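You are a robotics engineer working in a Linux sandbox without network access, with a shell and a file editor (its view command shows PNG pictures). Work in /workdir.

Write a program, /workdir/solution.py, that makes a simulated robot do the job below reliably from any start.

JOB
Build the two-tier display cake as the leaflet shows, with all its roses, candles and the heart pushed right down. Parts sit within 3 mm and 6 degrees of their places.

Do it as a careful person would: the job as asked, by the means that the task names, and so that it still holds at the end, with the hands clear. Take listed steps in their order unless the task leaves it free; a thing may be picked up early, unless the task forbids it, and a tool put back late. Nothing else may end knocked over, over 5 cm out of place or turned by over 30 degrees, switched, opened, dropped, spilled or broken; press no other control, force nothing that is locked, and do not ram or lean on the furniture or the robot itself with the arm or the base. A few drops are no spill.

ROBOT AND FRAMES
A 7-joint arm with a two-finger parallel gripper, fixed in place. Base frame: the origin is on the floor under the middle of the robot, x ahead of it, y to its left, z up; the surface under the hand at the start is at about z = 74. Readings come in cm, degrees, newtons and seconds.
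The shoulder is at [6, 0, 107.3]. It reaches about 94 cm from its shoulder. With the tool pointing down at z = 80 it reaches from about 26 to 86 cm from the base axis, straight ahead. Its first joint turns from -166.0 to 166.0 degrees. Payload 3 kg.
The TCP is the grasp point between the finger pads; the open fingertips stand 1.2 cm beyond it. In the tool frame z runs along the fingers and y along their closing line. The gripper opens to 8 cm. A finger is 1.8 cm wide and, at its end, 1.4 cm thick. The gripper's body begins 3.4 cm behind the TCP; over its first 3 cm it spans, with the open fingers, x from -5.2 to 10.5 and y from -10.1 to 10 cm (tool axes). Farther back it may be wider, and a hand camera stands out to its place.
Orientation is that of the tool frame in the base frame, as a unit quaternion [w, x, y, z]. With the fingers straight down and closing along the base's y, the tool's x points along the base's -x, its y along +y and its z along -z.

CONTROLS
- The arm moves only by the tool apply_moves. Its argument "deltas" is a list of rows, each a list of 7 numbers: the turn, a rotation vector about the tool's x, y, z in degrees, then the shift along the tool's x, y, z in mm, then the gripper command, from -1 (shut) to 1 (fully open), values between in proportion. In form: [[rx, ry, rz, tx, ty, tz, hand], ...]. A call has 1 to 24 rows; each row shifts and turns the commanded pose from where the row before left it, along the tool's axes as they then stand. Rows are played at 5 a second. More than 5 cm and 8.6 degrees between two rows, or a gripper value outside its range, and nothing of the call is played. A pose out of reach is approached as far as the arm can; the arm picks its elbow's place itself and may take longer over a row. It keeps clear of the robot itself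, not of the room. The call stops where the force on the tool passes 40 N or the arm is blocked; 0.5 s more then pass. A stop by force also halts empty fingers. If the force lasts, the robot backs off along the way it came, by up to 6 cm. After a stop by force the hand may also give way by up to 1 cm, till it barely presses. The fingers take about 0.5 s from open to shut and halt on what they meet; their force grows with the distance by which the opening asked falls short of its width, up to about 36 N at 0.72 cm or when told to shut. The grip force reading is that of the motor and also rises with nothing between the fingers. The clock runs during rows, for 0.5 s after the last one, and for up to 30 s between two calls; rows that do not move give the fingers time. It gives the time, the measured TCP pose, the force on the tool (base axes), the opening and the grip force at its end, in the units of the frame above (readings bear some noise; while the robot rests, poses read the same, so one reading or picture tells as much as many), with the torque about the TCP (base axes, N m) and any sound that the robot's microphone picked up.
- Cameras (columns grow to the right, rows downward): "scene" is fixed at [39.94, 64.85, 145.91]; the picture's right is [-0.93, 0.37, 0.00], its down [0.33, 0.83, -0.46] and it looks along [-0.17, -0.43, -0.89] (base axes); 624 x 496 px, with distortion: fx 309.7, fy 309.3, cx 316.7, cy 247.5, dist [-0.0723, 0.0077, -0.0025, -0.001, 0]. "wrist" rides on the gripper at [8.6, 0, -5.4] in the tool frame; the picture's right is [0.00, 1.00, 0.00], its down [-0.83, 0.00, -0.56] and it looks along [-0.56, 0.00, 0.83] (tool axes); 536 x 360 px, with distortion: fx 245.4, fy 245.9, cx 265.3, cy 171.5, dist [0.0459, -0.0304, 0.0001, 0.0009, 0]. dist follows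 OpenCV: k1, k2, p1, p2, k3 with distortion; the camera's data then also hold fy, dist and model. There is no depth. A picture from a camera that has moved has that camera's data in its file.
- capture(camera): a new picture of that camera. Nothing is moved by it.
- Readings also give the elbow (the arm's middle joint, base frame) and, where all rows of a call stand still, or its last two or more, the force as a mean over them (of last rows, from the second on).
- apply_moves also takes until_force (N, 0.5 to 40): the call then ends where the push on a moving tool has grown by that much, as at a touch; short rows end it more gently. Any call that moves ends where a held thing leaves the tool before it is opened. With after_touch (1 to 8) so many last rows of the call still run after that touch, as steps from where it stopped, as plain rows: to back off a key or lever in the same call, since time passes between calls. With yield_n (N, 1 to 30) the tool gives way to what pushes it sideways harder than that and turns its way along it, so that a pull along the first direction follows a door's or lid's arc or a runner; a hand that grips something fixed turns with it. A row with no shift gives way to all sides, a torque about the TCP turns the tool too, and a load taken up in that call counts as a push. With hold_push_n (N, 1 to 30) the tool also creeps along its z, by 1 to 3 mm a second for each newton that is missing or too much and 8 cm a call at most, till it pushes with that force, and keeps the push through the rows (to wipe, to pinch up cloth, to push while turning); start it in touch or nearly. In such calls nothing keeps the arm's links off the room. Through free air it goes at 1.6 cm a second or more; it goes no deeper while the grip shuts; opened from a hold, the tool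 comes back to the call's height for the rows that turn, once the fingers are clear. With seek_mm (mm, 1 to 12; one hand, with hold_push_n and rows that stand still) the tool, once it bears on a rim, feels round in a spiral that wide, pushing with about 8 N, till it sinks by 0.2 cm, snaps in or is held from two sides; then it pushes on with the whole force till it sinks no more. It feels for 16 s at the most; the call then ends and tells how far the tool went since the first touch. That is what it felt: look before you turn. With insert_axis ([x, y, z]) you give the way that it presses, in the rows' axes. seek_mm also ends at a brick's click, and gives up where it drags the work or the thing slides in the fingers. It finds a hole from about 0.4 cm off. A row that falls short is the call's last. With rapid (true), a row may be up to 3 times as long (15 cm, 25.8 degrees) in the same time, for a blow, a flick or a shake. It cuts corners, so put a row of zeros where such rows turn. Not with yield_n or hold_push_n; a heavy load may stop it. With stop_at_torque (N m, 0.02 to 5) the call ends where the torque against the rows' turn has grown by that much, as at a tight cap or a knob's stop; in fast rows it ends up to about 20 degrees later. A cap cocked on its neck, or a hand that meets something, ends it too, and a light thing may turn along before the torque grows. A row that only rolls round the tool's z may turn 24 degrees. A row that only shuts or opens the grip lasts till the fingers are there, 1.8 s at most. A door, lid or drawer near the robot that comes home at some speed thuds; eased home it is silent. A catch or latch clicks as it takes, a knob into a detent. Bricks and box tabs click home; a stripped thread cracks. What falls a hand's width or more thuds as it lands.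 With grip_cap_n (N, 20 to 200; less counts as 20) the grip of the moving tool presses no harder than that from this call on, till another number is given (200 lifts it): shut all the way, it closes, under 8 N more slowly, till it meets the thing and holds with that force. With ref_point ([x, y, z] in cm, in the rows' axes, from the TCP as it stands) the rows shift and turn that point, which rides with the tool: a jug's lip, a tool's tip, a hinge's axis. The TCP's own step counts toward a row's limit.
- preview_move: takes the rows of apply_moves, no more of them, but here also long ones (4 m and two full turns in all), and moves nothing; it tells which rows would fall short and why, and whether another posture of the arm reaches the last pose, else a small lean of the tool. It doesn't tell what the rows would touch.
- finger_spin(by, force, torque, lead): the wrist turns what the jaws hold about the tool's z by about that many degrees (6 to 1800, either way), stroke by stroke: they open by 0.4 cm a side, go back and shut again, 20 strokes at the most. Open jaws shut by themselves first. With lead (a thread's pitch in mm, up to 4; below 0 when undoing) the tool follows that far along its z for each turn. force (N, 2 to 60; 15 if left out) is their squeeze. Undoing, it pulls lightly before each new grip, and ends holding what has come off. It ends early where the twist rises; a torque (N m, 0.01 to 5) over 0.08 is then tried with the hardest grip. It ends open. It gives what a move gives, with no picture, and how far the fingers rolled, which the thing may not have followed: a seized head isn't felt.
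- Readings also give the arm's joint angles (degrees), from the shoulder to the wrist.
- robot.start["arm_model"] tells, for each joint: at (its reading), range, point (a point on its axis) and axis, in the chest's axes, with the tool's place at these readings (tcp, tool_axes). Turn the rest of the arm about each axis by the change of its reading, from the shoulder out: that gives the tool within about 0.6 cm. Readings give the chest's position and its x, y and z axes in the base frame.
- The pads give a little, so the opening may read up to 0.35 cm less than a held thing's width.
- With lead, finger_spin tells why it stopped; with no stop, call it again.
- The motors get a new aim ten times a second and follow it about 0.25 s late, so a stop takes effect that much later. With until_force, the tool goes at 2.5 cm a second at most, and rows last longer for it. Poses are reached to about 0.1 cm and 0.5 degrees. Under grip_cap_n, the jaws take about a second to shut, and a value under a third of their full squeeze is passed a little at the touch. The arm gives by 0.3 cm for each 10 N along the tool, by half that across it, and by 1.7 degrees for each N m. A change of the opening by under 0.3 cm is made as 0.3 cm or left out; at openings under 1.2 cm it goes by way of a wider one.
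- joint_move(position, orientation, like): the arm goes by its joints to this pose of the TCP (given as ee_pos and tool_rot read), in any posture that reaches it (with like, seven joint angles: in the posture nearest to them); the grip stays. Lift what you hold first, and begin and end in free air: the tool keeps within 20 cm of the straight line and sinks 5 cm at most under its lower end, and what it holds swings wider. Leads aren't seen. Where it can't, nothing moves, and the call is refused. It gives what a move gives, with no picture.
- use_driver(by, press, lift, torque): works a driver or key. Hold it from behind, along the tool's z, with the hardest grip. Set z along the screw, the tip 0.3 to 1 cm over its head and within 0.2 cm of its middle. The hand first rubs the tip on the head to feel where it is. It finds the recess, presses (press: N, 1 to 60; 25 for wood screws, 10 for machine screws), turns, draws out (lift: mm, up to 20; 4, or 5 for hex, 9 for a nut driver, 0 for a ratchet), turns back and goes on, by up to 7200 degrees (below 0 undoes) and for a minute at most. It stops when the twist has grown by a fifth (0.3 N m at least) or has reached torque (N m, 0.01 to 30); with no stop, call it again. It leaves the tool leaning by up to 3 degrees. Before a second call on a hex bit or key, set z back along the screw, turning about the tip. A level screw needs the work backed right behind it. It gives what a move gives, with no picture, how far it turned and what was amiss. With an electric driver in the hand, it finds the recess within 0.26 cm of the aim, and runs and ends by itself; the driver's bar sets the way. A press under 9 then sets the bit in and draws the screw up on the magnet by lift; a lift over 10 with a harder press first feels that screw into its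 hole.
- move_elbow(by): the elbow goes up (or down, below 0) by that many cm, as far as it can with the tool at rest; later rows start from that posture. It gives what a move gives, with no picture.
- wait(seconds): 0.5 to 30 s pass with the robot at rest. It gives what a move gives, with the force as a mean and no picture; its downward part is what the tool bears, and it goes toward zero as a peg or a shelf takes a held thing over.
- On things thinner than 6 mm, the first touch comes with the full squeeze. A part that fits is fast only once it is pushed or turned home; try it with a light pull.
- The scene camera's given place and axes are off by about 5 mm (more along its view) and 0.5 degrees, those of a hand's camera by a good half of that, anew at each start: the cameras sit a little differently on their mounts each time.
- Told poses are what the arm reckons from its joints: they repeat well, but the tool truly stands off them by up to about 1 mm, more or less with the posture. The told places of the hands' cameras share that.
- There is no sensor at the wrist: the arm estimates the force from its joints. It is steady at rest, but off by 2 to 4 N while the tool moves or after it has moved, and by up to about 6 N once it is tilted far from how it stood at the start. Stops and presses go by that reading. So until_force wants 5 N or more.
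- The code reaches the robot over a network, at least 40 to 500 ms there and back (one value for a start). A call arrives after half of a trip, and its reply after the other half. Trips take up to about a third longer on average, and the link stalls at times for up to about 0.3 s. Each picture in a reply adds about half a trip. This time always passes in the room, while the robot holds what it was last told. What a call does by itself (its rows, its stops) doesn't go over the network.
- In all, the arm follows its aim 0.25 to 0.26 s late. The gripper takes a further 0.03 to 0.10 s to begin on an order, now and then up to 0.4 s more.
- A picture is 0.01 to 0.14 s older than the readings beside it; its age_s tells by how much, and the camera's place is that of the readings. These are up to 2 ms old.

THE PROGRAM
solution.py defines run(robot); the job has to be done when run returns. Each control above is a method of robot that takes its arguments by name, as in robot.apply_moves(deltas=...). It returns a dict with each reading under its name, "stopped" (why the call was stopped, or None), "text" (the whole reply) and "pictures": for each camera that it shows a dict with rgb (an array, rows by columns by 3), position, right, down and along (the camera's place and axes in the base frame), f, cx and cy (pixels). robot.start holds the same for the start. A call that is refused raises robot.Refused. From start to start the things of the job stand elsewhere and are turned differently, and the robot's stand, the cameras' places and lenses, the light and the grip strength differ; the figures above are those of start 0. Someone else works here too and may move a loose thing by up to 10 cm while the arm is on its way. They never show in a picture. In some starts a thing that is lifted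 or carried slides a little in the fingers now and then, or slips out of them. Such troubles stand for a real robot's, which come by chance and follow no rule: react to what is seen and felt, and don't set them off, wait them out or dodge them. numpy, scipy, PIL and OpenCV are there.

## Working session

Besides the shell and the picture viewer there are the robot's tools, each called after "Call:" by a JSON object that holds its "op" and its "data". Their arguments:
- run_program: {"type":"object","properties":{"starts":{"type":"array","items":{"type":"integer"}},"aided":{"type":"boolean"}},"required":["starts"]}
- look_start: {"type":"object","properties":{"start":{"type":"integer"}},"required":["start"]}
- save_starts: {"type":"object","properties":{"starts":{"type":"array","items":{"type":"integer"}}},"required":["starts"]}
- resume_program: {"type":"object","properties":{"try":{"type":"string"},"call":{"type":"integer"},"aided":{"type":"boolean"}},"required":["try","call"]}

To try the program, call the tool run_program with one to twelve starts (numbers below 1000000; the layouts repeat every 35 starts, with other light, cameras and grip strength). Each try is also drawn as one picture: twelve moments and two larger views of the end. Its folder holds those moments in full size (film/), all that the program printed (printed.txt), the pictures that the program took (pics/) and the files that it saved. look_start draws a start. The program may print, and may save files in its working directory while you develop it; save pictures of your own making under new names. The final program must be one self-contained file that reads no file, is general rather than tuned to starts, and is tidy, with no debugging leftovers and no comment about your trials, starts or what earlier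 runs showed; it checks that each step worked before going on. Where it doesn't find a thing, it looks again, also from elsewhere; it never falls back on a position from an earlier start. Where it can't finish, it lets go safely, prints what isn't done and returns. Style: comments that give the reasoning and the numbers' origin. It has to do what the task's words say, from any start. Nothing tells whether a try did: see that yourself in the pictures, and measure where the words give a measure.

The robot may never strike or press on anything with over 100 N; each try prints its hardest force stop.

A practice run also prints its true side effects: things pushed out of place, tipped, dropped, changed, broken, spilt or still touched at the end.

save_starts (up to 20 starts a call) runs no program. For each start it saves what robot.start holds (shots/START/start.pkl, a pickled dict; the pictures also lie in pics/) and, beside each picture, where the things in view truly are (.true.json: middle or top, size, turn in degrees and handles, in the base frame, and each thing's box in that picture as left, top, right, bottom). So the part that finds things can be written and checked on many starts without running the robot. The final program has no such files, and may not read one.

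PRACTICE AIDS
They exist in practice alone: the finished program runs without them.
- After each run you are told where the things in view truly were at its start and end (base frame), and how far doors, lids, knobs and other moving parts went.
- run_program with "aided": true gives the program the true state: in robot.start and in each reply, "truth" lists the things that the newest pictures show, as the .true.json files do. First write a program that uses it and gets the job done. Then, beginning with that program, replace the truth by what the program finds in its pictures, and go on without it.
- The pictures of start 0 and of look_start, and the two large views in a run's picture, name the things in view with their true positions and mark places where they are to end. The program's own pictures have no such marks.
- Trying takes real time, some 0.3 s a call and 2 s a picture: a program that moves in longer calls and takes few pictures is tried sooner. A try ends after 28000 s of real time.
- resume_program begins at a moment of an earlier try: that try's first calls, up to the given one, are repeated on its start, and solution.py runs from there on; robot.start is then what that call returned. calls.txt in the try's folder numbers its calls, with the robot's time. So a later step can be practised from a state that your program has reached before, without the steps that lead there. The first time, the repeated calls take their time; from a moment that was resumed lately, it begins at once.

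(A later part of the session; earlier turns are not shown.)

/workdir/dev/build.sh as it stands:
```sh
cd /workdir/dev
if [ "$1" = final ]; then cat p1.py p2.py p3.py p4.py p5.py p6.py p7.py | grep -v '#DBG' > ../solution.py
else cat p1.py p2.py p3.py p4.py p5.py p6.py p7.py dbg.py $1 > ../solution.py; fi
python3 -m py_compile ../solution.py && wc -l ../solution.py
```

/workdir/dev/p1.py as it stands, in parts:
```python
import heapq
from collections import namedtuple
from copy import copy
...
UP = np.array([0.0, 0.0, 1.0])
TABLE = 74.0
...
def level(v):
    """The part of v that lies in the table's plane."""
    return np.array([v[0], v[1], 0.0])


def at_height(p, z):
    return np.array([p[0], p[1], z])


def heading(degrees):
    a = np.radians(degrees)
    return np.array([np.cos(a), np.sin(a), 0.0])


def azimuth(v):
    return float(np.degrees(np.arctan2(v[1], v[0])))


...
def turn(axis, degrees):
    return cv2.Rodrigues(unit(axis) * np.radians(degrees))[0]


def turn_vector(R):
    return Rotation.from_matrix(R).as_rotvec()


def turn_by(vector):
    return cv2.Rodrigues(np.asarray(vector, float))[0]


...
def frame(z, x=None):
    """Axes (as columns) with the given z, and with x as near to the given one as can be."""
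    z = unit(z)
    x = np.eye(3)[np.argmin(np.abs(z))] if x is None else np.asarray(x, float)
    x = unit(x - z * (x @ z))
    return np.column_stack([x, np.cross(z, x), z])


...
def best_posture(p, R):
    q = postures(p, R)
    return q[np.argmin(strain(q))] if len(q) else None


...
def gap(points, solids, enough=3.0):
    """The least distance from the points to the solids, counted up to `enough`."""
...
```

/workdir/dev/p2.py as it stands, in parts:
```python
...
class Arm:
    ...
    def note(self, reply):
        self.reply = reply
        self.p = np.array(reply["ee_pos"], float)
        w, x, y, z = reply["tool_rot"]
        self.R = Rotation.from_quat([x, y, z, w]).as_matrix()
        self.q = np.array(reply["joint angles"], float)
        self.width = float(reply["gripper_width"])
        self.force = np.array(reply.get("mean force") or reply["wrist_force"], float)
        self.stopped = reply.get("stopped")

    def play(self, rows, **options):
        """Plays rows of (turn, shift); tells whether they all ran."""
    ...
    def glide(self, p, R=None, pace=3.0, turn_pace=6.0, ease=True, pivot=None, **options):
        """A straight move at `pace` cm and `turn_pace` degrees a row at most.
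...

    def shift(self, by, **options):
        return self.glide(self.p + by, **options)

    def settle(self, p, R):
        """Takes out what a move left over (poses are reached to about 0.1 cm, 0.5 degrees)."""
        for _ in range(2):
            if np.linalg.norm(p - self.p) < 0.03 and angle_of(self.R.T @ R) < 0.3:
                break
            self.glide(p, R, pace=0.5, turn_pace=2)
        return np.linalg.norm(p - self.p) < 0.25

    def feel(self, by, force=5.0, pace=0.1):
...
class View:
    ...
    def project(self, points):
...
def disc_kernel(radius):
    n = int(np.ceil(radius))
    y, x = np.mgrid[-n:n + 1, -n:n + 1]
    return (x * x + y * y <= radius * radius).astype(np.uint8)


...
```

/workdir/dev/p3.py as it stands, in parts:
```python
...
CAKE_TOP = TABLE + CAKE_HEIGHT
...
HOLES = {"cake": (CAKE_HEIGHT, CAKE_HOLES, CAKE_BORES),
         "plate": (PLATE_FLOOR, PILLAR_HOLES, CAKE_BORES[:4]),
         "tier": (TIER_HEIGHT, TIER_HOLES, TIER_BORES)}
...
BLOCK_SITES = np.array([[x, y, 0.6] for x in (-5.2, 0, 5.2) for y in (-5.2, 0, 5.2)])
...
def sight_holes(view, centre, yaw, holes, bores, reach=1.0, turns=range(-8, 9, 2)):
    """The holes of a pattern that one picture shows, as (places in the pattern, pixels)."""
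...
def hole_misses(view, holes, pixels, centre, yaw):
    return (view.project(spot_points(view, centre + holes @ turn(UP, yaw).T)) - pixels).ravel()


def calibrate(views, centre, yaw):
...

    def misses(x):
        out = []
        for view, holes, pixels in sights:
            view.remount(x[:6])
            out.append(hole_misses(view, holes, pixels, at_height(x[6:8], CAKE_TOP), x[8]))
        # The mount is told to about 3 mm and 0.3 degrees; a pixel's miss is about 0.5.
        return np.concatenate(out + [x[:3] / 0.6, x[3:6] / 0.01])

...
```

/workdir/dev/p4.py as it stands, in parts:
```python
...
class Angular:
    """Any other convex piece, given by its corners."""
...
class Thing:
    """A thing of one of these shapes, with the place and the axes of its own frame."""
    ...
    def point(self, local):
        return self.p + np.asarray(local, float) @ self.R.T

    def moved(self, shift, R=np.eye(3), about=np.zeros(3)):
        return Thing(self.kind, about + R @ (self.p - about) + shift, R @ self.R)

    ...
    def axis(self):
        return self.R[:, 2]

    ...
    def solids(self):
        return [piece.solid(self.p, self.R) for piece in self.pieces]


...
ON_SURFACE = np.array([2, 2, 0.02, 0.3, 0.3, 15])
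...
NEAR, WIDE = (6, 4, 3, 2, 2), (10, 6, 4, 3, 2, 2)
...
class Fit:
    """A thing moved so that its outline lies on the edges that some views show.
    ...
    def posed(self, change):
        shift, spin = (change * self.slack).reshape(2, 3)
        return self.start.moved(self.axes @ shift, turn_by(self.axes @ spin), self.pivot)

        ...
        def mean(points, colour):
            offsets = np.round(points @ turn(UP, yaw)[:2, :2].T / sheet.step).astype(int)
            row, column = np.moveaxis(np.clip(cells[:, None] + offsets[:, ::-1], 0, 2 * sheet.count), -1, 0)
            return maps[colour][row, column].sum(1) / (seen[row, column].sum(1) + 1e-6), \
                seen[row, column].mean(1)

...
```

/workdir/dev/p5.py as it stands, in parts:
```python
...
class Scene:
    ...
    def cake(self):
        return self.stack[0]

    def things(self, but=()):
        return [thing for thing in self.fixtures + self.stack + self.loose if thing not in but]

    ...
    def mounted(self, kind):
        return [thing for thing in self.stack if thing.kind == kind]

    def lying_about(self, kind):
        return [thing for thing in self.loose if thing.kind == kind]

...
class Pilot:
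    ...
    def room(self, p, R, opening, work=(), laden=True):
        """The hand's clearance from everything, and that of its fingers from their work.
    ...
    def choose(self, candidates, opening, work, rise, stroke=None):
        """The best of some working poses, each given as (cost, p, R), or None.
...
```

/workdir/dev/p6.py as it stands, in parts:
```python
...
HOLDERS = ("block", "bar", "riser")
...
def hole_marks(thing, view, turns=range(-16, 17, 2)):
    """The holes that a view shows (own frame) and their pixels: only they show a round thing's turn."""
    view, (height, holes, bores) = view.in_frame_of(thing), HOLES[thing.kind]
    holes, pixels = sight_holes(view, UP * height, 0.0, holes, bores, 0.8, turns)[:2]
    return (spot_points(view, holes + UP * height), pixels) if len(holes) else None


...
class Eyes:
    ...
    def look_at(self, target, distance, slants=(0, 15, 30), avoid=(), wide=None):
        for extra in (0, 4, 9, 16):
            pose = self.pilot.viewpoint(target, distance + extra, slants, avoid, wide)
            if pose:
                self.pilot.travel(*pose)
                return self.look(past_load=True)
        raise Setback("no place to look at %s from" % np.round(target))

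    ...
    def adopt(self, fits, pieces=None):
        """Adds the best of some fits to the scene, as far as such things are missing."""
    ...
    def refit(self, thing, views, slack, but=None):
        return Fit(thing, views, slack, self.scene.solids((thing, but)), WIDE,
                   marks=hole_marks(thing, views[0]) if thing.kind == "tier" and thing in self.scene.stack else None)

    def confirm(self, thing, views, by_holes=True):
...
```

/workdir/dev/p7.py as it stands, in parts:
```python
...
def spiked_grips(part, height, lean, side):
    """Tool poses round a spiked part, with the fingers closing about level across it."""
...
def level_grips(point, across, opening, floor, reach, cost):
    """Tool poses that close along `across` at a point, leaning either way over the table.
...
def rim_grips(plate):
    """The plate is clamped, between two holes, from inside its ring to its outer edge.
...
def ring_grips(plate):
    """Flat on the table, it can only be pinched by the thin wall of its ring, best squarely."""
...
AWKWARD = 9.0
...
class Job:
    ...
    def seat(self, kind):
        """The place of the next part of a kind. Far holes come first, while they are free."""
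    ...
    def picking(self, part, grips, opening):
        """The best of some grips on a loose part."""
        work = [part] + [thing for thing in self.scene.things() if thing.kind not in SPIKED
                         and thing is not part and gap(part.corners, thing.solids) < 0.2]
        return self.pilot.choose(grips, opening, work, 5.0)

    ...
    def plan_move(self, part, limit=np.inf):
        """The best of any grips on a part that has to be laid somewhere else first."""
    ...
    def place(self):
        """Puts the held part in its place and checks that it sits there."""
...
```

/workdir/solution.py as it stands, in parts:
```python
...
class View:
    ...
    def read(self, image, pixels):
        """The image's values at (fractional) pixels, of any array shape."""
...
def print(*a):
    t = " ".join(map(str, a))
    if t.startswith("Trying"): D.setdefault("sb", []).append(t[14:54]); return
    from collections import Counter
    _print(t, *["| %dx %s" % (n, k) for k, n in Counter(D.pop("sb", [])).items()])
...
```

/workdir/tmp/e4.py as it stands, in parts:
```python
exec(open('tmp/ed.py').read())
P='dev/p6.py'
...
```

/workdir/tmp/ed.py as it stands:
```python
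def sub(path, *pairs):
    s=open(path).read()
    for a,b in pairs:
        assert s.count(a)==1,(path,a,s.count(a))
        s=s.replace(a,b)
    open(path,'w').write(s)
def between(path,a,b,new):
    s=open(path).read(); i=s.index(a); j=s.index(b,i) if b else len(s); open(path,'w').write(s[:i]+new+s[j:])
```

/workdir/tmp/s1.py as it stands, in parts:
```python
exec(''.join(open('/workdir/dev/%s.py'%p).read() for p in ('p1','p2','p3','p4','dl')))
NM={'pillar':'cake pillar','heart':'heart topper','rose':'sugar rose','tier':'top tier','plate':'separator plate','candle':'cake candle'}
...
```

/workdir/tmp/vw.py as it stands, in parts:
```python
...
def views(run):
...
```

Call:
{"op": "run_program", "data": {"starts": [3,5], "aided": true}}

```text
start 3: the program ran to its end; ended at 1029 s after 577 calls; force stops 0; side effects: none; picture: runs/049_start3/film.png
truly, at the start (base frame, cm): cake pillar middle [44.5, 54.1, 75.1], turned -12.0 degrees; sugar rose middle [67.0, 23.8, 76.7], turned -17.0 degrees; cake pillar middle [23.6, 33.1, 75.1], turned -72.0 degrees; sugar rose middle [72.0, 22.3, 76.7], turned -17.0 degrees; cake pillar middle [39.3, 56.4, 75.1], turned -45.0 degrees; sugar rose middle [88.4, 21.9, 74.9], turned 163.0 degrees; cake pillar middle [18.5, 53.5, 75.1], turned -98.0 degrees; sugar rose middle [68.5, 28.8, 76.7], turned -17.0 degrees; separator plate middle [34.8, 69.1, 77.6], turned -57.0 degrees; top tier middle [50.6, 63.0, 76.7], turned -45.0 degrees; heart topper middle [50.2, 14.4, 74.6], turned 116.0 degrees; cake candle middle [73.5, 27.2, 78.9], turned -17.0 degrees; cake candle middle [78.5, 25.7, 78.9], turned -17.0 degrees; cake candle middle [70.1, 33.7, 78.9], turned -17.0 degrees; cake candle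 middle [75.1, 32.2, 78.9], turned -17.0 degrees
truly, at the end (base frame, cm): cake pillar middle [48.0, 42.8, 83.9], turned 90.0 degrees; sugar rose middle [59.7, 48.4, 81.9], turned 138.0 degrees; cake pillar middle [54.2, 49.1, 83.9], turned 73.0 degrees; sugar rose middle [59.7, 37.3, 81.9], turned -12.0 degrees; cake pillar middle [54.2, 36.7, 83.9], turned -157.0 degrees; sugar rose middle [48.7, 37.3, 81.9], turned 129.0 degrees; sugar rose middle [48.7, 48.4, 81.9], turned -23.0 degrees; separator plate middle [54.2, 43.0, 87.8], turned -135.0 degrees; top tier middle [54.3, 42.9, 90.3], turned 134.0 degrees; heart topper middle [54.3, 42.9, 95.5], turned 137.0 degrees; cake candle middle [54.3, 46.3, 95.0], turned 58.0 degrees; cake candle middle [50.9, 43.0, 95.0], turned 128.0 degrees; cake candle middle [54.3, 39.5, 95.0], turned -156.0 degrees; cake candle middle [57.6, 42.8, 95.0], turned 59.0 degrees; display cake middle [54.2, 42.9, 78.1], turned -45.0 degrees; pillar block middle [30.5, 53.8, 75.5], turned -45.0 degrees
DROPS {'tier': (0, 'off'), 'heart': (0, 'high'), 'candle': (2, 'high')}
The cake is built. | 1x dropped tier. | 1x dropped heart. | 1x dropped candle.
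VERDICT ro4 0.06 t0 | pi3 0.06 t0 | pl1 0.14 t0 y-0 | ti1 0.12 t0 y-1 | he1 0.11 t0 y2 | ca4 0.17 t0

start 5: the program ran to its end; ended at 1126 s after 631 calls; force stops 0; side effects: none; picture: runs/049_start5/film.png
truly, at the start (base frame, cm): cake pillar middle [49.3, 29.0, 75.1], turned -95.0 degrees; sugar rose middle [56.9, -25.8, 76.7], turned -93.0 degrees; cake pillar middle [68.8, 9.9, 75.1], turned 77.0 degrees; sugar rose middle [56.6, -31.0, 76.7], turned -93.0 degrees; cake pillar middle [66.5, 14.1, 75.1], turned 98.0 degrees; sugar rose middle [56.3, -36.2, 76.7], turned -93.0 degrees; cake pillar middle [90.3, 19.2, 75.1], turned -70.0 degrees; sugar rose middle [62.1, -26.0, 76.7], turned -93.0 degrees; separator plate middle [71.4, 25.0, 77.6], turned -83.0 degrees; top tier middle [81.2, 9.0, 76.7], turned -89.0 degrees; heart topper middle [84.4, -40.2, 74.6], turned -22.0 degrees; cake candle middle [61.8, -31.2, 78.9], turned -93.0 degrees; cake candle middle [61.5, -36.4, 78.9], turned -93.0 degrees; cake candle middle [67.3, -26.3, 78.9], turned -93.0 degrees; cake candle middle [67.0, -31.5, 78.9], turned -93.0 degrees; decoration block middle [61.8, -31.2, 75.5], turned -93.0 degrees
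truly, at the end (base frame, cm): cake pillar middle [73.0, -12.4, 83.9], turned 144.0 degrees; cake pillar middle [64.3, -12.4, 83.9], turned 157.0 degrees; sugar rose middle [68.6, -15.8, 81.9], turned -63.0 degrees; cake pillar middle [64.2, -3.6, 83.9], turned 37.0 degrees; sugar rose middle [60.8, -8.0, 81.9], turned 137.0 degrees; separator plate middle [68.7, -8.0, 87.8], turned -180.0 degrees; top tier middle [68.6, -8.0, 90.3], turned 91.0 degrees; heart topper middle [68.6, -8.0, 95.5], turned 91.0 degrees; cake candle middle [71.1, -10.3, 95.0], turned -151.0 degrees; cake candle middle [71.0, -5.5, 95.0], turned 7.0 degrees; cake candle middle [66.1, -5.6, 95.0], turned -83.0 degrees; cake candle middle [66.3, -10.4, 95.0], turned -124.0 degrees; display cake middle [68.6, -8.0, 78.1], turned -90.0 degrees; decoration block middle [61.8, -31.2, 75.5], turned -93.0 degrees; pillar block middle [58.1, 20.1, 75.5], turned -90.0 degrees
DROPS {'plate': (0, 'high'), 'candle': (2, 'high'), 'rose': (2, 'low')}
The cake is built. | 1x dropped rose. | 1x dropped plate. | 1x dropped candle.
VERDICT ro2 0.03 t0 | pi3 0.07 t0 | pl1 0.09 t0 y-0 | ti1 0.05 t0 y1 | he1 0.01 t0 y1 | ca4 0.13 t0
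```

```bash
cd /workdir && bash dev/build.sh final && python3 - <<'EOF'
import re,ast,collections
src=open('/workdir/solution.py').read()
names=collections.Counter(re.findall(r'[A-Za-z_]\w*',src))
tree=ast.parse(src)
for n in ast.walk(tree):
    if isinstance(n,(ast.FunctionDef,ast.ClassDef)) and names[n.name]<2 and not n.name.startswith('__'): print('unused def',n.name)
    if isinstance(n,ast.FunctionDef):
        loads={m.id for m in ast.walk(n) if isinstance(m,ast.Name) and isinstance(m.ctx,ast.Load)}
        for m in ast.walk(n):
            if isinstance(m,ast.Name) and isinstance(m.ctx,ast.Store) and m.id not in loads and m.id!='_': print('unused local',n.name,m.id)
            if isinstance(m,ast.arg) and m.arg not in loads and m.arg!='self': print('unused arg',n.name,m.arg)
st=collections.Counter(m.attr for m in ast.walk(tree) if isinstance(m,ast.Attribute) and isinstance(m.ctx,ast.Store))
ld=collections.Counter(m.attr for m in ast.walk(tree) if isinstance(m,ast.Attribute) and isinstance(m.ctx,ast.Load))
print('attrs',[a for a in st if a not in ld])
print('consts',[n for n,c in names.items() if n.isupper() and c<2])
for i in range(1,8):
    for k,l in enumerate(open('/workdir/dev/p%d.py'%i),1):
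        if len(l.rstrip())>100 and '#DBG' not in l: print('p%d:%d:%s'%(i,k,l.rstrip()))
EOF
grep -n "pivot=" dev/p7.py dev/p6.py dev/p5.py | cut -c1-120; grep -n "ease=" dev/p*.py | cut -c1-100; sed -n '/def raking/,/# ---- putting/p' dev/p7.py
```

```text
2574 ../solution.py
unused def run
attrs ['reply', 'force']
consts ['INTER_LINEAR', 'BORDER_REPLICATE']
p3:131:    return fit.x[:6], at_height(fit.x[6:8], CAKE_TOP), fit.x[8], float(np.sqrt(np.mean(fit.fun ** 2)))
p4:38:    lobe = [(side * 0.87 + 0.88 * x, 8.67 + 0.88 * z) for x, z, _ in map(heading, range(0, 360, 20))]
p4:39:    return Angular("gold", np.array([(x, y, z) for x, z in lobe + [(0, 6.56)] for y in (-0.42, 0.42)]))
p4:207:        self.support = float(np.sum((np.abs(misses) < 1.2) & (strengths > 10)) / max(self.count, 20))
p4:237:            now, *nudged = (self.views[0].project(self.posed(self.change + by).point(places)).ravel()
p4:277:    for piece, body in sorted(zip(thing.pieces, thing.bodies), key=lambda pair: pair[1][:, 2].max()):
p4:303:    return {colour: (maps[colour] / (total + 1e-12)).astype(np.float32) for colour in colours}, total > 0
p4:313:            row, column = np.moveaxis(np.clip(cells[:, None] + offsets[:, ::-1], 0, 2 * sheet.count), -1, 0)
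p4:340:            maps = {colour: seen * cv2.morphologyEx(image, cv2.MORPH_CLOSE, disc_kernel(1.9 / sheet.step))
p4:354:            if all(np.linalg.norm(level(place - thing.middle)) > 1.8 or abs(thing.axis[2] - rest.axis[2]) > 0.1
p6:32:    """The holes that a view shows (own frame) and their pixels: only they show a round thing's turn."""
p6:114:                views.append(self.look_at(cake.point([across, beyond, 0]), distance, wide=cake.R[:, 0]))
p6:208:            self.adopt([Fit(guess, views, ON_SURFACE, scene.solids(), WIDE if kind in HOLDERS else NEAR)
p6:239:                                    for plate in scene.lying_about("plate") if plate.p[2] > TABLE + 1]
p6:251:        tops = sorted(thing.point(UP * HOLES[thing.kind][0])[2] if thing.kind in HOLES else TABLE + 3
p6:263:            guesses += [Thing(kind, guess.point(UP * 3.3) - 3.3 * R[:, 2], R) for guess in guesses[::2]
p6:264:                        for R in [np.eye(3)] + [frame(heading(a) + 0.5 * UP) for a in range(0, 360, 45)]]
p6:266:            guesses += [guess.moved(0, turn(np.cross(UP, heading(guess.yaw + 90)), by), guess.middle)
p6:298:                   marks=hole_marks(thing, views[0]) if thing.kind == "tier" and thing in self.scene.stack else None)
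p6:322:        holes, pixels, _, yaw = sight_holes(view, UP * height, 0.0, holes, bores, 0.6, range(-45, 45, 2))
p6:327:        fit = least_squares(lambda x: [*hole_misses(view, holes, pixels, at_height(x, height), x[2]),
p6:340:            fits = [self.refit(guess, [view], ON_SURFACE * 0.4, but=part) for guess in (part, turned)]
p6:376:            fit = max([fit] + [Fit(guess, views, slack) for guess in guesses], key=lambda f: f.merit)
p6:397:            found, pixels = sight_holes(view, top, base.yaw, holes[free], bores[free], 0.8, turns)[:2]
p6:404:            for thing in scene.mounted("rose") if base is scene.cake else [base] + scene.mounted("candle"):
p7:107:                yield opening, level_grips(part.point(UP * height), turn(UP, skew) @ across, opening,
p7:217:    fits = [Fit(part.moved(slide, R, pad), [view], slack, (), WIDE, axes, pad) for slide, R in slips]
p7:259:            sites = [site for block in scene.lying_about("block") for site in block.point(BLOCK_SITES)]
p7:260:            others = [solid for thing in scene.loose if thing.kind != "block" for solid in thing.solids]
p7:302:            poses = [pose for pose in poses if best_posture(pose[1] - 9 * pose[2][:, 2], pose[2]) is not None]
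p7:303:        work = [scene.cake] + scene.mounted("plate") + scene.mounted("tier") + scene.lying_about("block")
p7:304:        return self.pilot.choose(poses, handling.opening, work + [but] * bool(but), handling.depth + 3.5)
p7:319:            styles = [(0, [grip], opening) for grip in rim_grips(part)] + [(0, ring_grips(part), 2.0)]
p7:356:            costs = [min(cost, AWKWARD + self.plan_move(part)[0]) for cost, part in zip(costs, parts)]
p7:439:            kept = Fit(part, [view], np.array([0.04, 0.04, 0.04, 0.5, 0.5, 0.5]), (), (2, 2), arm.R, pad)
p7:453:        picks = [(self.picking(candle, spiked_grips(candle, height, 0, 1), handling.opening), candle)
p7:572:        for spot in (scene.cake.p + heading(a) * r for a in range(0, 360, 15) for r in (19, 24, 29)):
p7:590:            axes = [turn(UP, azimuth(rest.axis) - azimuth(lean @ held.axis)) @ lean for lean in leans]
p7:752:            if fit.support > 0.6 and -0.35 < off[2] < 0.25 and np.hypot(*off[:2]) < 0.4 and askew < 4.5:
dev/p7.py:434:                           np.array([0.5, 0.5, 0.08, 4, 4, 4]), (), WIDE, pivot=part.p - sunk * UP)
dev/p2.py:43:    def glide(self, p, R=None, pace=3.0, turn_pace=6.0, ease=True, pivot=None, **option
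dev/p2.py:88:            if self.glide(goal, R, pace=pace, ease=False, until_force=force):
    def raking(self, part, start, stroke):
        """The best station from which the held candle's tip makes a stroke."""
        held, poses = self.scene.held, []
        for around, lean, roll in product(range(0, 360, 15), (0, 9, -9, 18, -18, 27), (0, 14, -14)):
            R = frame(-UP, heading(around)) @ turn([0, 1, 0], lean) @ turn([1, 0, 0], roll)
            # A leaning spike meets the part, at the height of its axis, off its own tip.
            slant = level(R @ held.axis) * (part.middle[2] - start[2])
            poses.append((abs(lean) / 12 + abs(roll) / 8, start - slant - R @ held.p, R))
        return self.pilot.choose(poses, 2 * SHAPES["candle"][0].radius, [part], 4.0, stroke)

    # ---- putting ------------------------------------------------------------------------
```

```bash
cd /workdir && cp -r dev tmp/dev_bak1 && cat > tmp/e1.py <<'EOF'
exec(open('tmp/ed.py').read())
import re
sub('dev/p1.py',
('import heapq\n', '''"""Builds the two-tier display cake in the leaflet's order.

That is: four roses and four pillars into the cake, the plate onto the pillars, the top tier
into the plate's ring, then the heart and four candles into the tier.

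The hand camera is first calibrated on the cake's holes. All things are found by fitting the
outlines of simple models to the edges in its pictures, and the same models tell where the hand
has room. Each part is looked at closely, taken with a grip that can also put it in place,
looked at in the fingers, lowered by touch, and looked at again in its place. A part that lies
awkwardly is laid down anew first, or raked out of its corner. After a setback the hand backs
off, looks again and goes on.

Lengths are in cm and angles in degrees, in the base frame unless said otherwise. A pose is a
place `p` with axes `R` (as columns).
"""

import heapq
'''),
('''def at_height(p, z):''', '''def apart(a, b):
    """The distance of two places as seen from above."""
    return dist(a[:2], b[:2])


def at_height(p, z):'''))
between('dev/p2.py', '    def glide(self', '    def shift(', '''    def glide(self, p, R=None, pace=3.0, turn_pace=6.0, ease=True, **options):
        """A straight move at `pace` cm and `turn_pace` degrees a row at most."""
        start, origin = self.p, self.R
        vector = np.zeros(3) if R is None else turn_vector(origin.T @ R)
        count = max(dist(p, start) / pace, np.degrees(np.linalg.norm(vector)) / turn_pace, 1)
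        # Easing makes the fastest row 1.5 times the mean. Each call, of 24 rows at most, ends
        # at rest, so a long move is eased call by call.
        ease = ease and count > 1
        count *= 1.5 if ease else 1
        calls = int(np.ceil(count / 24))
        t = np.linspace(0, 1, int(np.ceil(count / calls)) + 1)
        t = t * t * (3 - 2 * t) if ease else t
        for call in range(calls):
            shares = (call + t) / calls
            rows = [[*np.degrees(vector * step),
                     *(10 * step * (p - start) @ origin @ turn_by(vector * share))]
                    for share, step in zip(shares, np.diff(shares))]
            if not self.play(rows, **options):
                return False
        return True

''')
sub('dev/p2.py',
('''        self.reply = reply
''', ''),
('''        self.force = np.array(reply.get("mean force") or reply["wrist_force"], float)
''', '''        self.force = np.array(reply.get("mean force") or reply["wrist_force"], float)  #DBG
'''),
('''            self.glide(p, R, pace=0.5, turn_pace=2)
        return np.linalg.norm(p - self.p) < 0.25
''', '''            self.glide(p, R, pace=0.5, turn_pace=2)
'''))
sub('dev/p3.py',
('''    return fit.x[:6], at_height(fit.x[6:8], CAKE_TOP), fit.x[8], float(np.sqrt(np.mean(fit.fun ** 2)))
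''', '''    return fit.x[:6], at_height(fit.x[6:8], CAKE_TOP), fit.x[8], np.sqrt(np.mean(fit.fun ** 2))
'''))
sub('dev/p4.py',
('''    lobe = [(side * 0.87 + 0.88 * x, 8.67 + 0.88 * z) for x, z, _ in map(heading, range(0, 360, 20))]
    return Angular("gold", np.array([(x, y, z) for x, z in lobe + [(0, 6.56)] for y in (-0.42, 0.42)]))
''', '''    """A round lobe with the heart's point, 0.84 thick."""
    circle = map(heading, range(0, 360, 20))
    edge = [(side * 0.87 + 0.88 * x, 8.67 + 0.88 * z) for x, z, _ in circle] + [(0, 6.56)]
    return Angular("gold", np.array([(x, y, z) for x, z in edge for y in (-0.42, 0.42)]))
'''),
('''        self.support = float(np.sum((np.abs(misses) < 1.2) & (strengths > 10)) / max(self.count, 20))
        self.contrast = float(contrasts.sum() / max(self.count, 20))
''', '''        self.support = np.sum((np.abs(misses) < 1.2) & (strengths > 10)) / max(self.count, 20)
        self.contrast = contrasts.sum() / max(self.count, 20)
'''),
('''            now, *nudged = (self.views[0].project(self.posed(self.change + by).point(places)).ravel()
                            for by in 1e-3 * np.eye(7, 6, -1))
''', '''            things = [self.posed(self.change + by) for by in 1e-3 * np.eye(7, 6, -1)]
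            now, *nudged = (self.views[0].project(thing.point(places)).ravel() for thing in things)
'''),
('''    for piece, body in sorted(zip(thing.pieces, thing.bodies), key=lambda pair: pair[1][:, 2].max()):
''', '''    for body, piece in sorted(zip(thing.bodies, thing.pieces), key=lambda two: two[0][:, 2].max()):
'''),
('''    return {colour: (maps[colour] / (total + 1e-12)).astype(np.float32) for colour in colours}, total > 0
''', '''    means = {colour: (maps[colour] / (total + 1e-12)).astype(np.float32) for colour in colours}
    return means, total > 0
'''),
('''            row, column = np.moveaxis(np.clip(cells[:, None] + offsets[:, ::-1], 0, 2 * sheet.count), -1, 0)
            return maps[colour][row, column].sum(1) / (seen[row, column].sum(1) + 1e-6), \\
                seen[row, column].mean(1)
''', '''            where = np.clip(cells[:, None] + offsets[:, ::-1], 0, 2 * sheet.count)
            values, known = (image[where[..., 0], where[..., 1]] for image in (maps[colour], seen))
            return values.sum(1) / (known.sum(1) + 1e-6), known.mean(1)
'''),
('''            maps = {colour: seen * cv2.morphologyEx(image, cv2.MORPH_CLOSE, disc_kernel(1.9 / sheet.step))
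''', '''            kernel = disc_kernel(1.9 / sheet.step)
            maps = {colour: seen * cv2.morphologyEx(image, cv2.MORPH_CLOSE, kernel)
'''),
('''            if all(np.linalg.norm(level(place - thing.middle)) > 1.8 or abs(thing.axis[2] - rest.axis[2]) > 0.1
''', '''            if all(apart(place, thing.middle) > 1.8 or abs(thing.axis[2] - rest.axis[2]) > 0.1
'''))
sub('dev/p6.py',
('''    """The holes that a view shows (own frame) and their pixels: only they show a round thing's turn."""
''', '''    """The holes that a view shows (own frame) and their pixels: they tell a round thing's turn."""
'''),
('''            try:
                views.append(self.look_at(cake.point([across, beyond, 0]), distance, wide=cake.R[:, 0]))
''', '''            target = cake.point([across, beyond, 0])
            try:
                views.append(self.look_at(target, distance, wide=cake.R[:, 0]))
'''),
('''            self.adopt([Fit(guess, views, ON_SURFACE, scene.solids(), WIDE if kind in HOLDERS else NEAR)
''', '''            spans = WIDE if kind in HOLDERS else NEAR
            self.adopt([Fit(guess, views, ON_SURFACE, scene.solids(), spans)
'''),
('''                                    for plate in scene.lying_about("plate") if plate.p[2] > TABLE + 1]
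''', '''                                    for plate in scene.lying_about("plate")
                                    if TABLE + 1 < plate.p[2] < TABLE + 5]
'''),
('''        tops = sorted(thing.point(UP * HOLES[thing.kind][0])[2] if thing.kind in HOLES else TABLE + 3
                      for thing in scene.things() if thing.kind in ("block", "bar", *HOLES)
                      and np.linalg.norm(level(thing.middle - place)) < 12)
''', '''        heights = {"block": 3, "bar": 3, **{name: HOLES[name][0] for name in HOLES}}
        tops = sorted(thing.p[2] + heights[thing.kind] for thing in scene.things()
                      if thing.kind in heights and apart(thing.middle, place) < 12)
'''),
('''            guesses += [Thing(kind, guess.point(UP * 3.3) - 3.3 * R[:, 2], R) for guess in guesses[::2]
                        for R in [np.eye(3)] + [frame(heading(a) + 0.5 * UP) for a in range(0, 360, 45)]]
        else:
            guesses += [guess.moved(0, turn(np.cross(UP, heading(guess.yaw + 90)), by), guess.middle)
''', '''            ways = [np.eye(3)] + [frame(heading(a) + 0.5 * UP) for a in range(0, 360, 45)]
            guesses += [Thing(kind, guess.point(UP * 3.3) - 3.3 * R[:, 2], R)
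                        for guess in guesses[::2] for R in ways]
        else:
            guesses += [guess.moved(0, turn(heading(guess.yaw), by), guess.middle)
'''),
('''        return Fit(thing, views, slack, self.scene.solids((thing, but)), WIDE,
                   marks=hole_marks(thing, views[0]) if thing.kind == "tier" and thing in self.scene.stack else None)
''', '''        """A known thing fitted anew. On the white plate, the tier shows best by its holes."""
        marks = hole_marks(thing, views[0]) if thing in self.scene.mounted("tier") else None
        return Fit(thing, views, slack, self.scene.solids((thing, but)), WIDE, marks=marks)
'''),
('''        holes, pixels, _, yaw = sight_holes(view, UP * height, 0.0, holes, bores, 0.6, range(-45, 45, 2))
''', '''        turns = range(-45, 45, 2)
        holes, pixels, _, yaw = sight_holes(view, UP * height, 0.0, holes, bores, 0.6, turns)
'''),
('''        fit = least_squares(lambda x: [*hole_misses(view, holes, pixels, at_height(x, height), x[2]),
                                       *anchor * x[:2]], [0, 0, yaw])
''', '''
        def misses(x):
            return [*hole_misses(view, holes, pixels, at_height(x, height), x[2]), *anchor * x[:2]]

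        fit = least_squares(misses, [0, 0, yaw])
'''),
('''            fits = [self.refit(guess, [view], ON_SURFACE * 0.4, but=part) for guess in (part, turned)]
''', '''            fits = [self.refit(guess, [view], ON_SURFACE * 0.4, part) for guess in (part, turned)]
'''),
('''            fit = max([fit] + [Fit(guess, views, slack) for guess in guesses], key=lambda f: f.merit)
''', '''            fits = [fit] + [Fit(guess, views, slack) for guess in guesses]
            fit = max(fits, key=lambda fit: fit.merit)
'''),
('''            found, pixels = sight_holes(view, top, base.yaw, holes[free], bores[free], 0.8, turns)[:2]
            for hole, pixel in zip(found, pixels):
''', '''            sights = sight_holes(view, top, base.yaw, holes[free], bores[free], 0.8, turns)
            for hole, pixel in zip(*sights[:2]):
'''),
('''            for thing in scene.mounted("rose") if base is scene.cake else [base] + scene.mounted("candle"):
''', '''            on_tier = [base] + scene.mounted("candle")
            for thing in scene.mounted("rose") if base is scene.cake else on_tier:
'''))
sub('dev/p7.py',
('''                yield opening, level_grips(part.point(UP * height), turn(UP, skew) @ across, opening,
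                                           floor, 0.55, abs(skew) / 12 + 0.4 * rank)
''', '''                yield opening, level_grips(part.point(UP * height), turn(UP, skew) @ across,
                                           opening, floor, 0.55, abs(skew) / 12 + 0.4 * rank)
'''),
('''    fits = [Fit(part.moved(slide, R, pad), [view], slack, (), WIDE, axes, pad) for slide, R in slips]
''', '''    fits = [Fit(part.moved(*slip, pad), [view], slack, (), WIDE, axes, pad) for slip in slips]
'''),
('''            sites = [site for block in scene.lying_about("block") for site in block.point(BLOCK_SITES)]
            others = [solid for thing in scene.loose if thing.kind != "block" for solid in thing.solids]
            free = [site for site in sites if gap(site[None] + 3 * UP, others) > 2.5]
''', '''            blocks = scene.lying_about("block")
            free = [site for block in blocks for site in block.point(BLOCK_SITES)
                    if gap(site[None] + 3 * UP, scene.solids(blocks)) > 2.5]
'''),
('''            poses = [pose for pose in poses if best_posture(pose[1] - 9 * pose[2][:, 2], pose[2]) is not None]
        work = [scene.cake] + scene.mounted("plate") + scene.mounted("tier") + scene.lying_about("block")
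        return self.pilot.choose(poses, handling.opening, work + [but] * bool(but), handling.depth + 3.5)
''', '''            poses = [(0, p, R) for _, p, R in poses if best_posture(p - 9 * R[:, 2], R) is not None]
        work = [thing for thing in scene.stack if thing.kind in HOLES] + scene.lying_about("block")
        work += [but] if but else []
        return self.pilot.choose(poses, handling.opening, work, handling.depth + 3.5)
'''),
('''            styles = [(0, [grip], opening) for grip in rim_grips(part)] + [(0, ring_grips(part), 2.0)]
''', '''            styles = [(0, [grip], opening) for grip in rim_grips(part)]
            styles.append((0, ring_grips(part), 2.0))
'''),
('''            costs = [min(cost, AWKWARD + self.plan_move(part)[0]) for cost, part in zip(costs, parts)]
''', '''            costs = np.minimum(costs, [AWKWARD + self.plan_move(part)[0] for part in parts])
'''),
('''            kept = Fit(part, [view], np.array([0.04, 0.04, 0.04, 0.5, 0.5, 0.5]), (), (2, 2), arm.R, pad)
''', '''            kept = Fit(part, [view], np.array([0.04] * 3 + [0.5] * 3), (), (2, 2), arm.R, pad)
'''),
('''        picks = [(self.picking(candle, spiked_grips(candle, height, 0, 1), handling.opening), candle)
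                 for candle in filter(upright, candles)]
''', '''        picks = [(self.picking(one, spiked_grips(one, height, 0, 1), handling.opening), one)
                 for one in filter(upright, candles)]
'''),
('''        for spot in (scene.cake.p + heading(a) * r for a in range(0, 360, 15) for r in (19, 24, 29)):
''', '''        for around, radius in product(range(0, 360, 15), (19, 24, 29)):
            spot = scene.cake.p + radius * heading(around)
'''),
('''            axes = [turn(UP, azimuth(rest.axis) - azimuth(lean @ held.axis)) @ lean for lean in leans]
''', '''            axes = [turn(UP, azimuth(rest.axis) - azimuth(R @ held.axis)) @ R for R in leans]
'''),
('''            if fit.support > 0.6 and -0.35 < off[2] < 0.25 and np.hypot(*off[:2]) < 0.4 and askew < 4.5:
''', '''            if fit.support > 0.6 and askew < 4.5 and -0.35 < off[2] < 0.25 \\
                    and apart(fit.thing.middle, seat.middle) < 0.4:
'''))
# level distances
for f in ('p4','p5','p6','p7','p2'):
    p='dev/%s.py'%f; s=open(p).read()
    T=r'[\w\.]+(?:\([\w\.]*\))?'
    s=re.sub(r'np\.linalg\.norm\(level\((%s) - (%s)\)\)'%(T,T), r'apart(\1, \2)', s)
    s=re.sub(r'np\.linalg\.norm\((%s) - (%s)\)'%(T,T), r'dist(\1, \2)', s)
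    open(p,'w').write(s)
EOF
python3 tmp/e1.py && diff <(cat tmp/dev_bak1/p[24567].py) <(cat dev/p[24567].py) | grep -E "^>.*(apart|dist)\(" | cut -c1-110; awk 'length>100 && !/#DBG/ {print FILENAME": "FNR}' dev/p?.py; bash dev/build.sh && cat > tmp/c3.py <<'EOF'
import numpy as np
out=[]
for d in ('tmp/dev_bak1','dev'):
    g={}; exec(open(d+'/p1.py').read()+open(d+'/p2.py').read(),g)
    class RB:
        start=dict(ee_pos=[40,26,111.5],tool_rot=[0.1,0.2,.97,0.05],gripper_width=8,wrist_force=[0,0,0]); start['joint angles']=[0]*7
    a=g['Arm'](RB); rows=[]; a.play=lambda r,**k: rows.extend(r) or True
    a.glide(np.array([80,-20,90.]), g['turn']([1,2,3],70)@a.R); a.glide(a.p+[0,0,-2.2],pace=.12,ease=False); a.glide(a.p+[0,0,.1]); out.append(np.array(rows))
print(out[0].shape, out[1].shape, np.abs(out[0]-out[1]).max())
EOF
python3 tmp/c3.py
```

```text
>         count = max(dist(p, start) / pace, np.degrees(np.linalg.norm(vector)) / turn_pace, 1)
>             if dist(p, self.p) < 0.03 and angle_of(self.R.T @ R) < 0.3:
>             if force > 8 or (last is not None and dist(self.p, last) < 0.12):
>             if all(apart(place, thing.middle) > 1.8 or abs(thing.axis[2] - rest.axis[2]) > 0.1
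>         count = int(max(dist(p, arm.p) / 1.5, angle_of(arm.R.T @ R) / 6)) + 1
>         if apart(p, arm.p) > 12 and not self.in_the_open(*poses[count // 2]):
>             prior += 3 * sum(dist(p, other.p) < 1.5 and angle_of(R.T @ other.R) < 15
>                       if thing.kind in heights and apart(thing.middle, place) < 12)
>         moved = fit.support > 0.45 and dist(fit.thing.p, scene.cake.p) > 0.7
>         free = np.array([all(apart(part.p, mouth) > 1 for part in parts)
>     return max(0, apart(point, SHOULDER) - 72)
>         free = [hole for hole in holes if all(apart(base.point(hole), part.p) > 1
>         if dist(seen.middle, part.middle) > 0.8:
>             distance = apart(candle.p, part.middle)
>                   if apart(riser.p, rest.p) < 1]
>             if np.linalg.norm(pull) < 0.13 or apart(candle.p, station.p) > 6:
>                     and apart(fit.thing.middle, seat.middle) < 0.4:
>         if not seat or apart(seat.p, part.middle) > 6:
2708 ../solution.py
(54, 6) (54, 6) 1.474376176702208e-13
```

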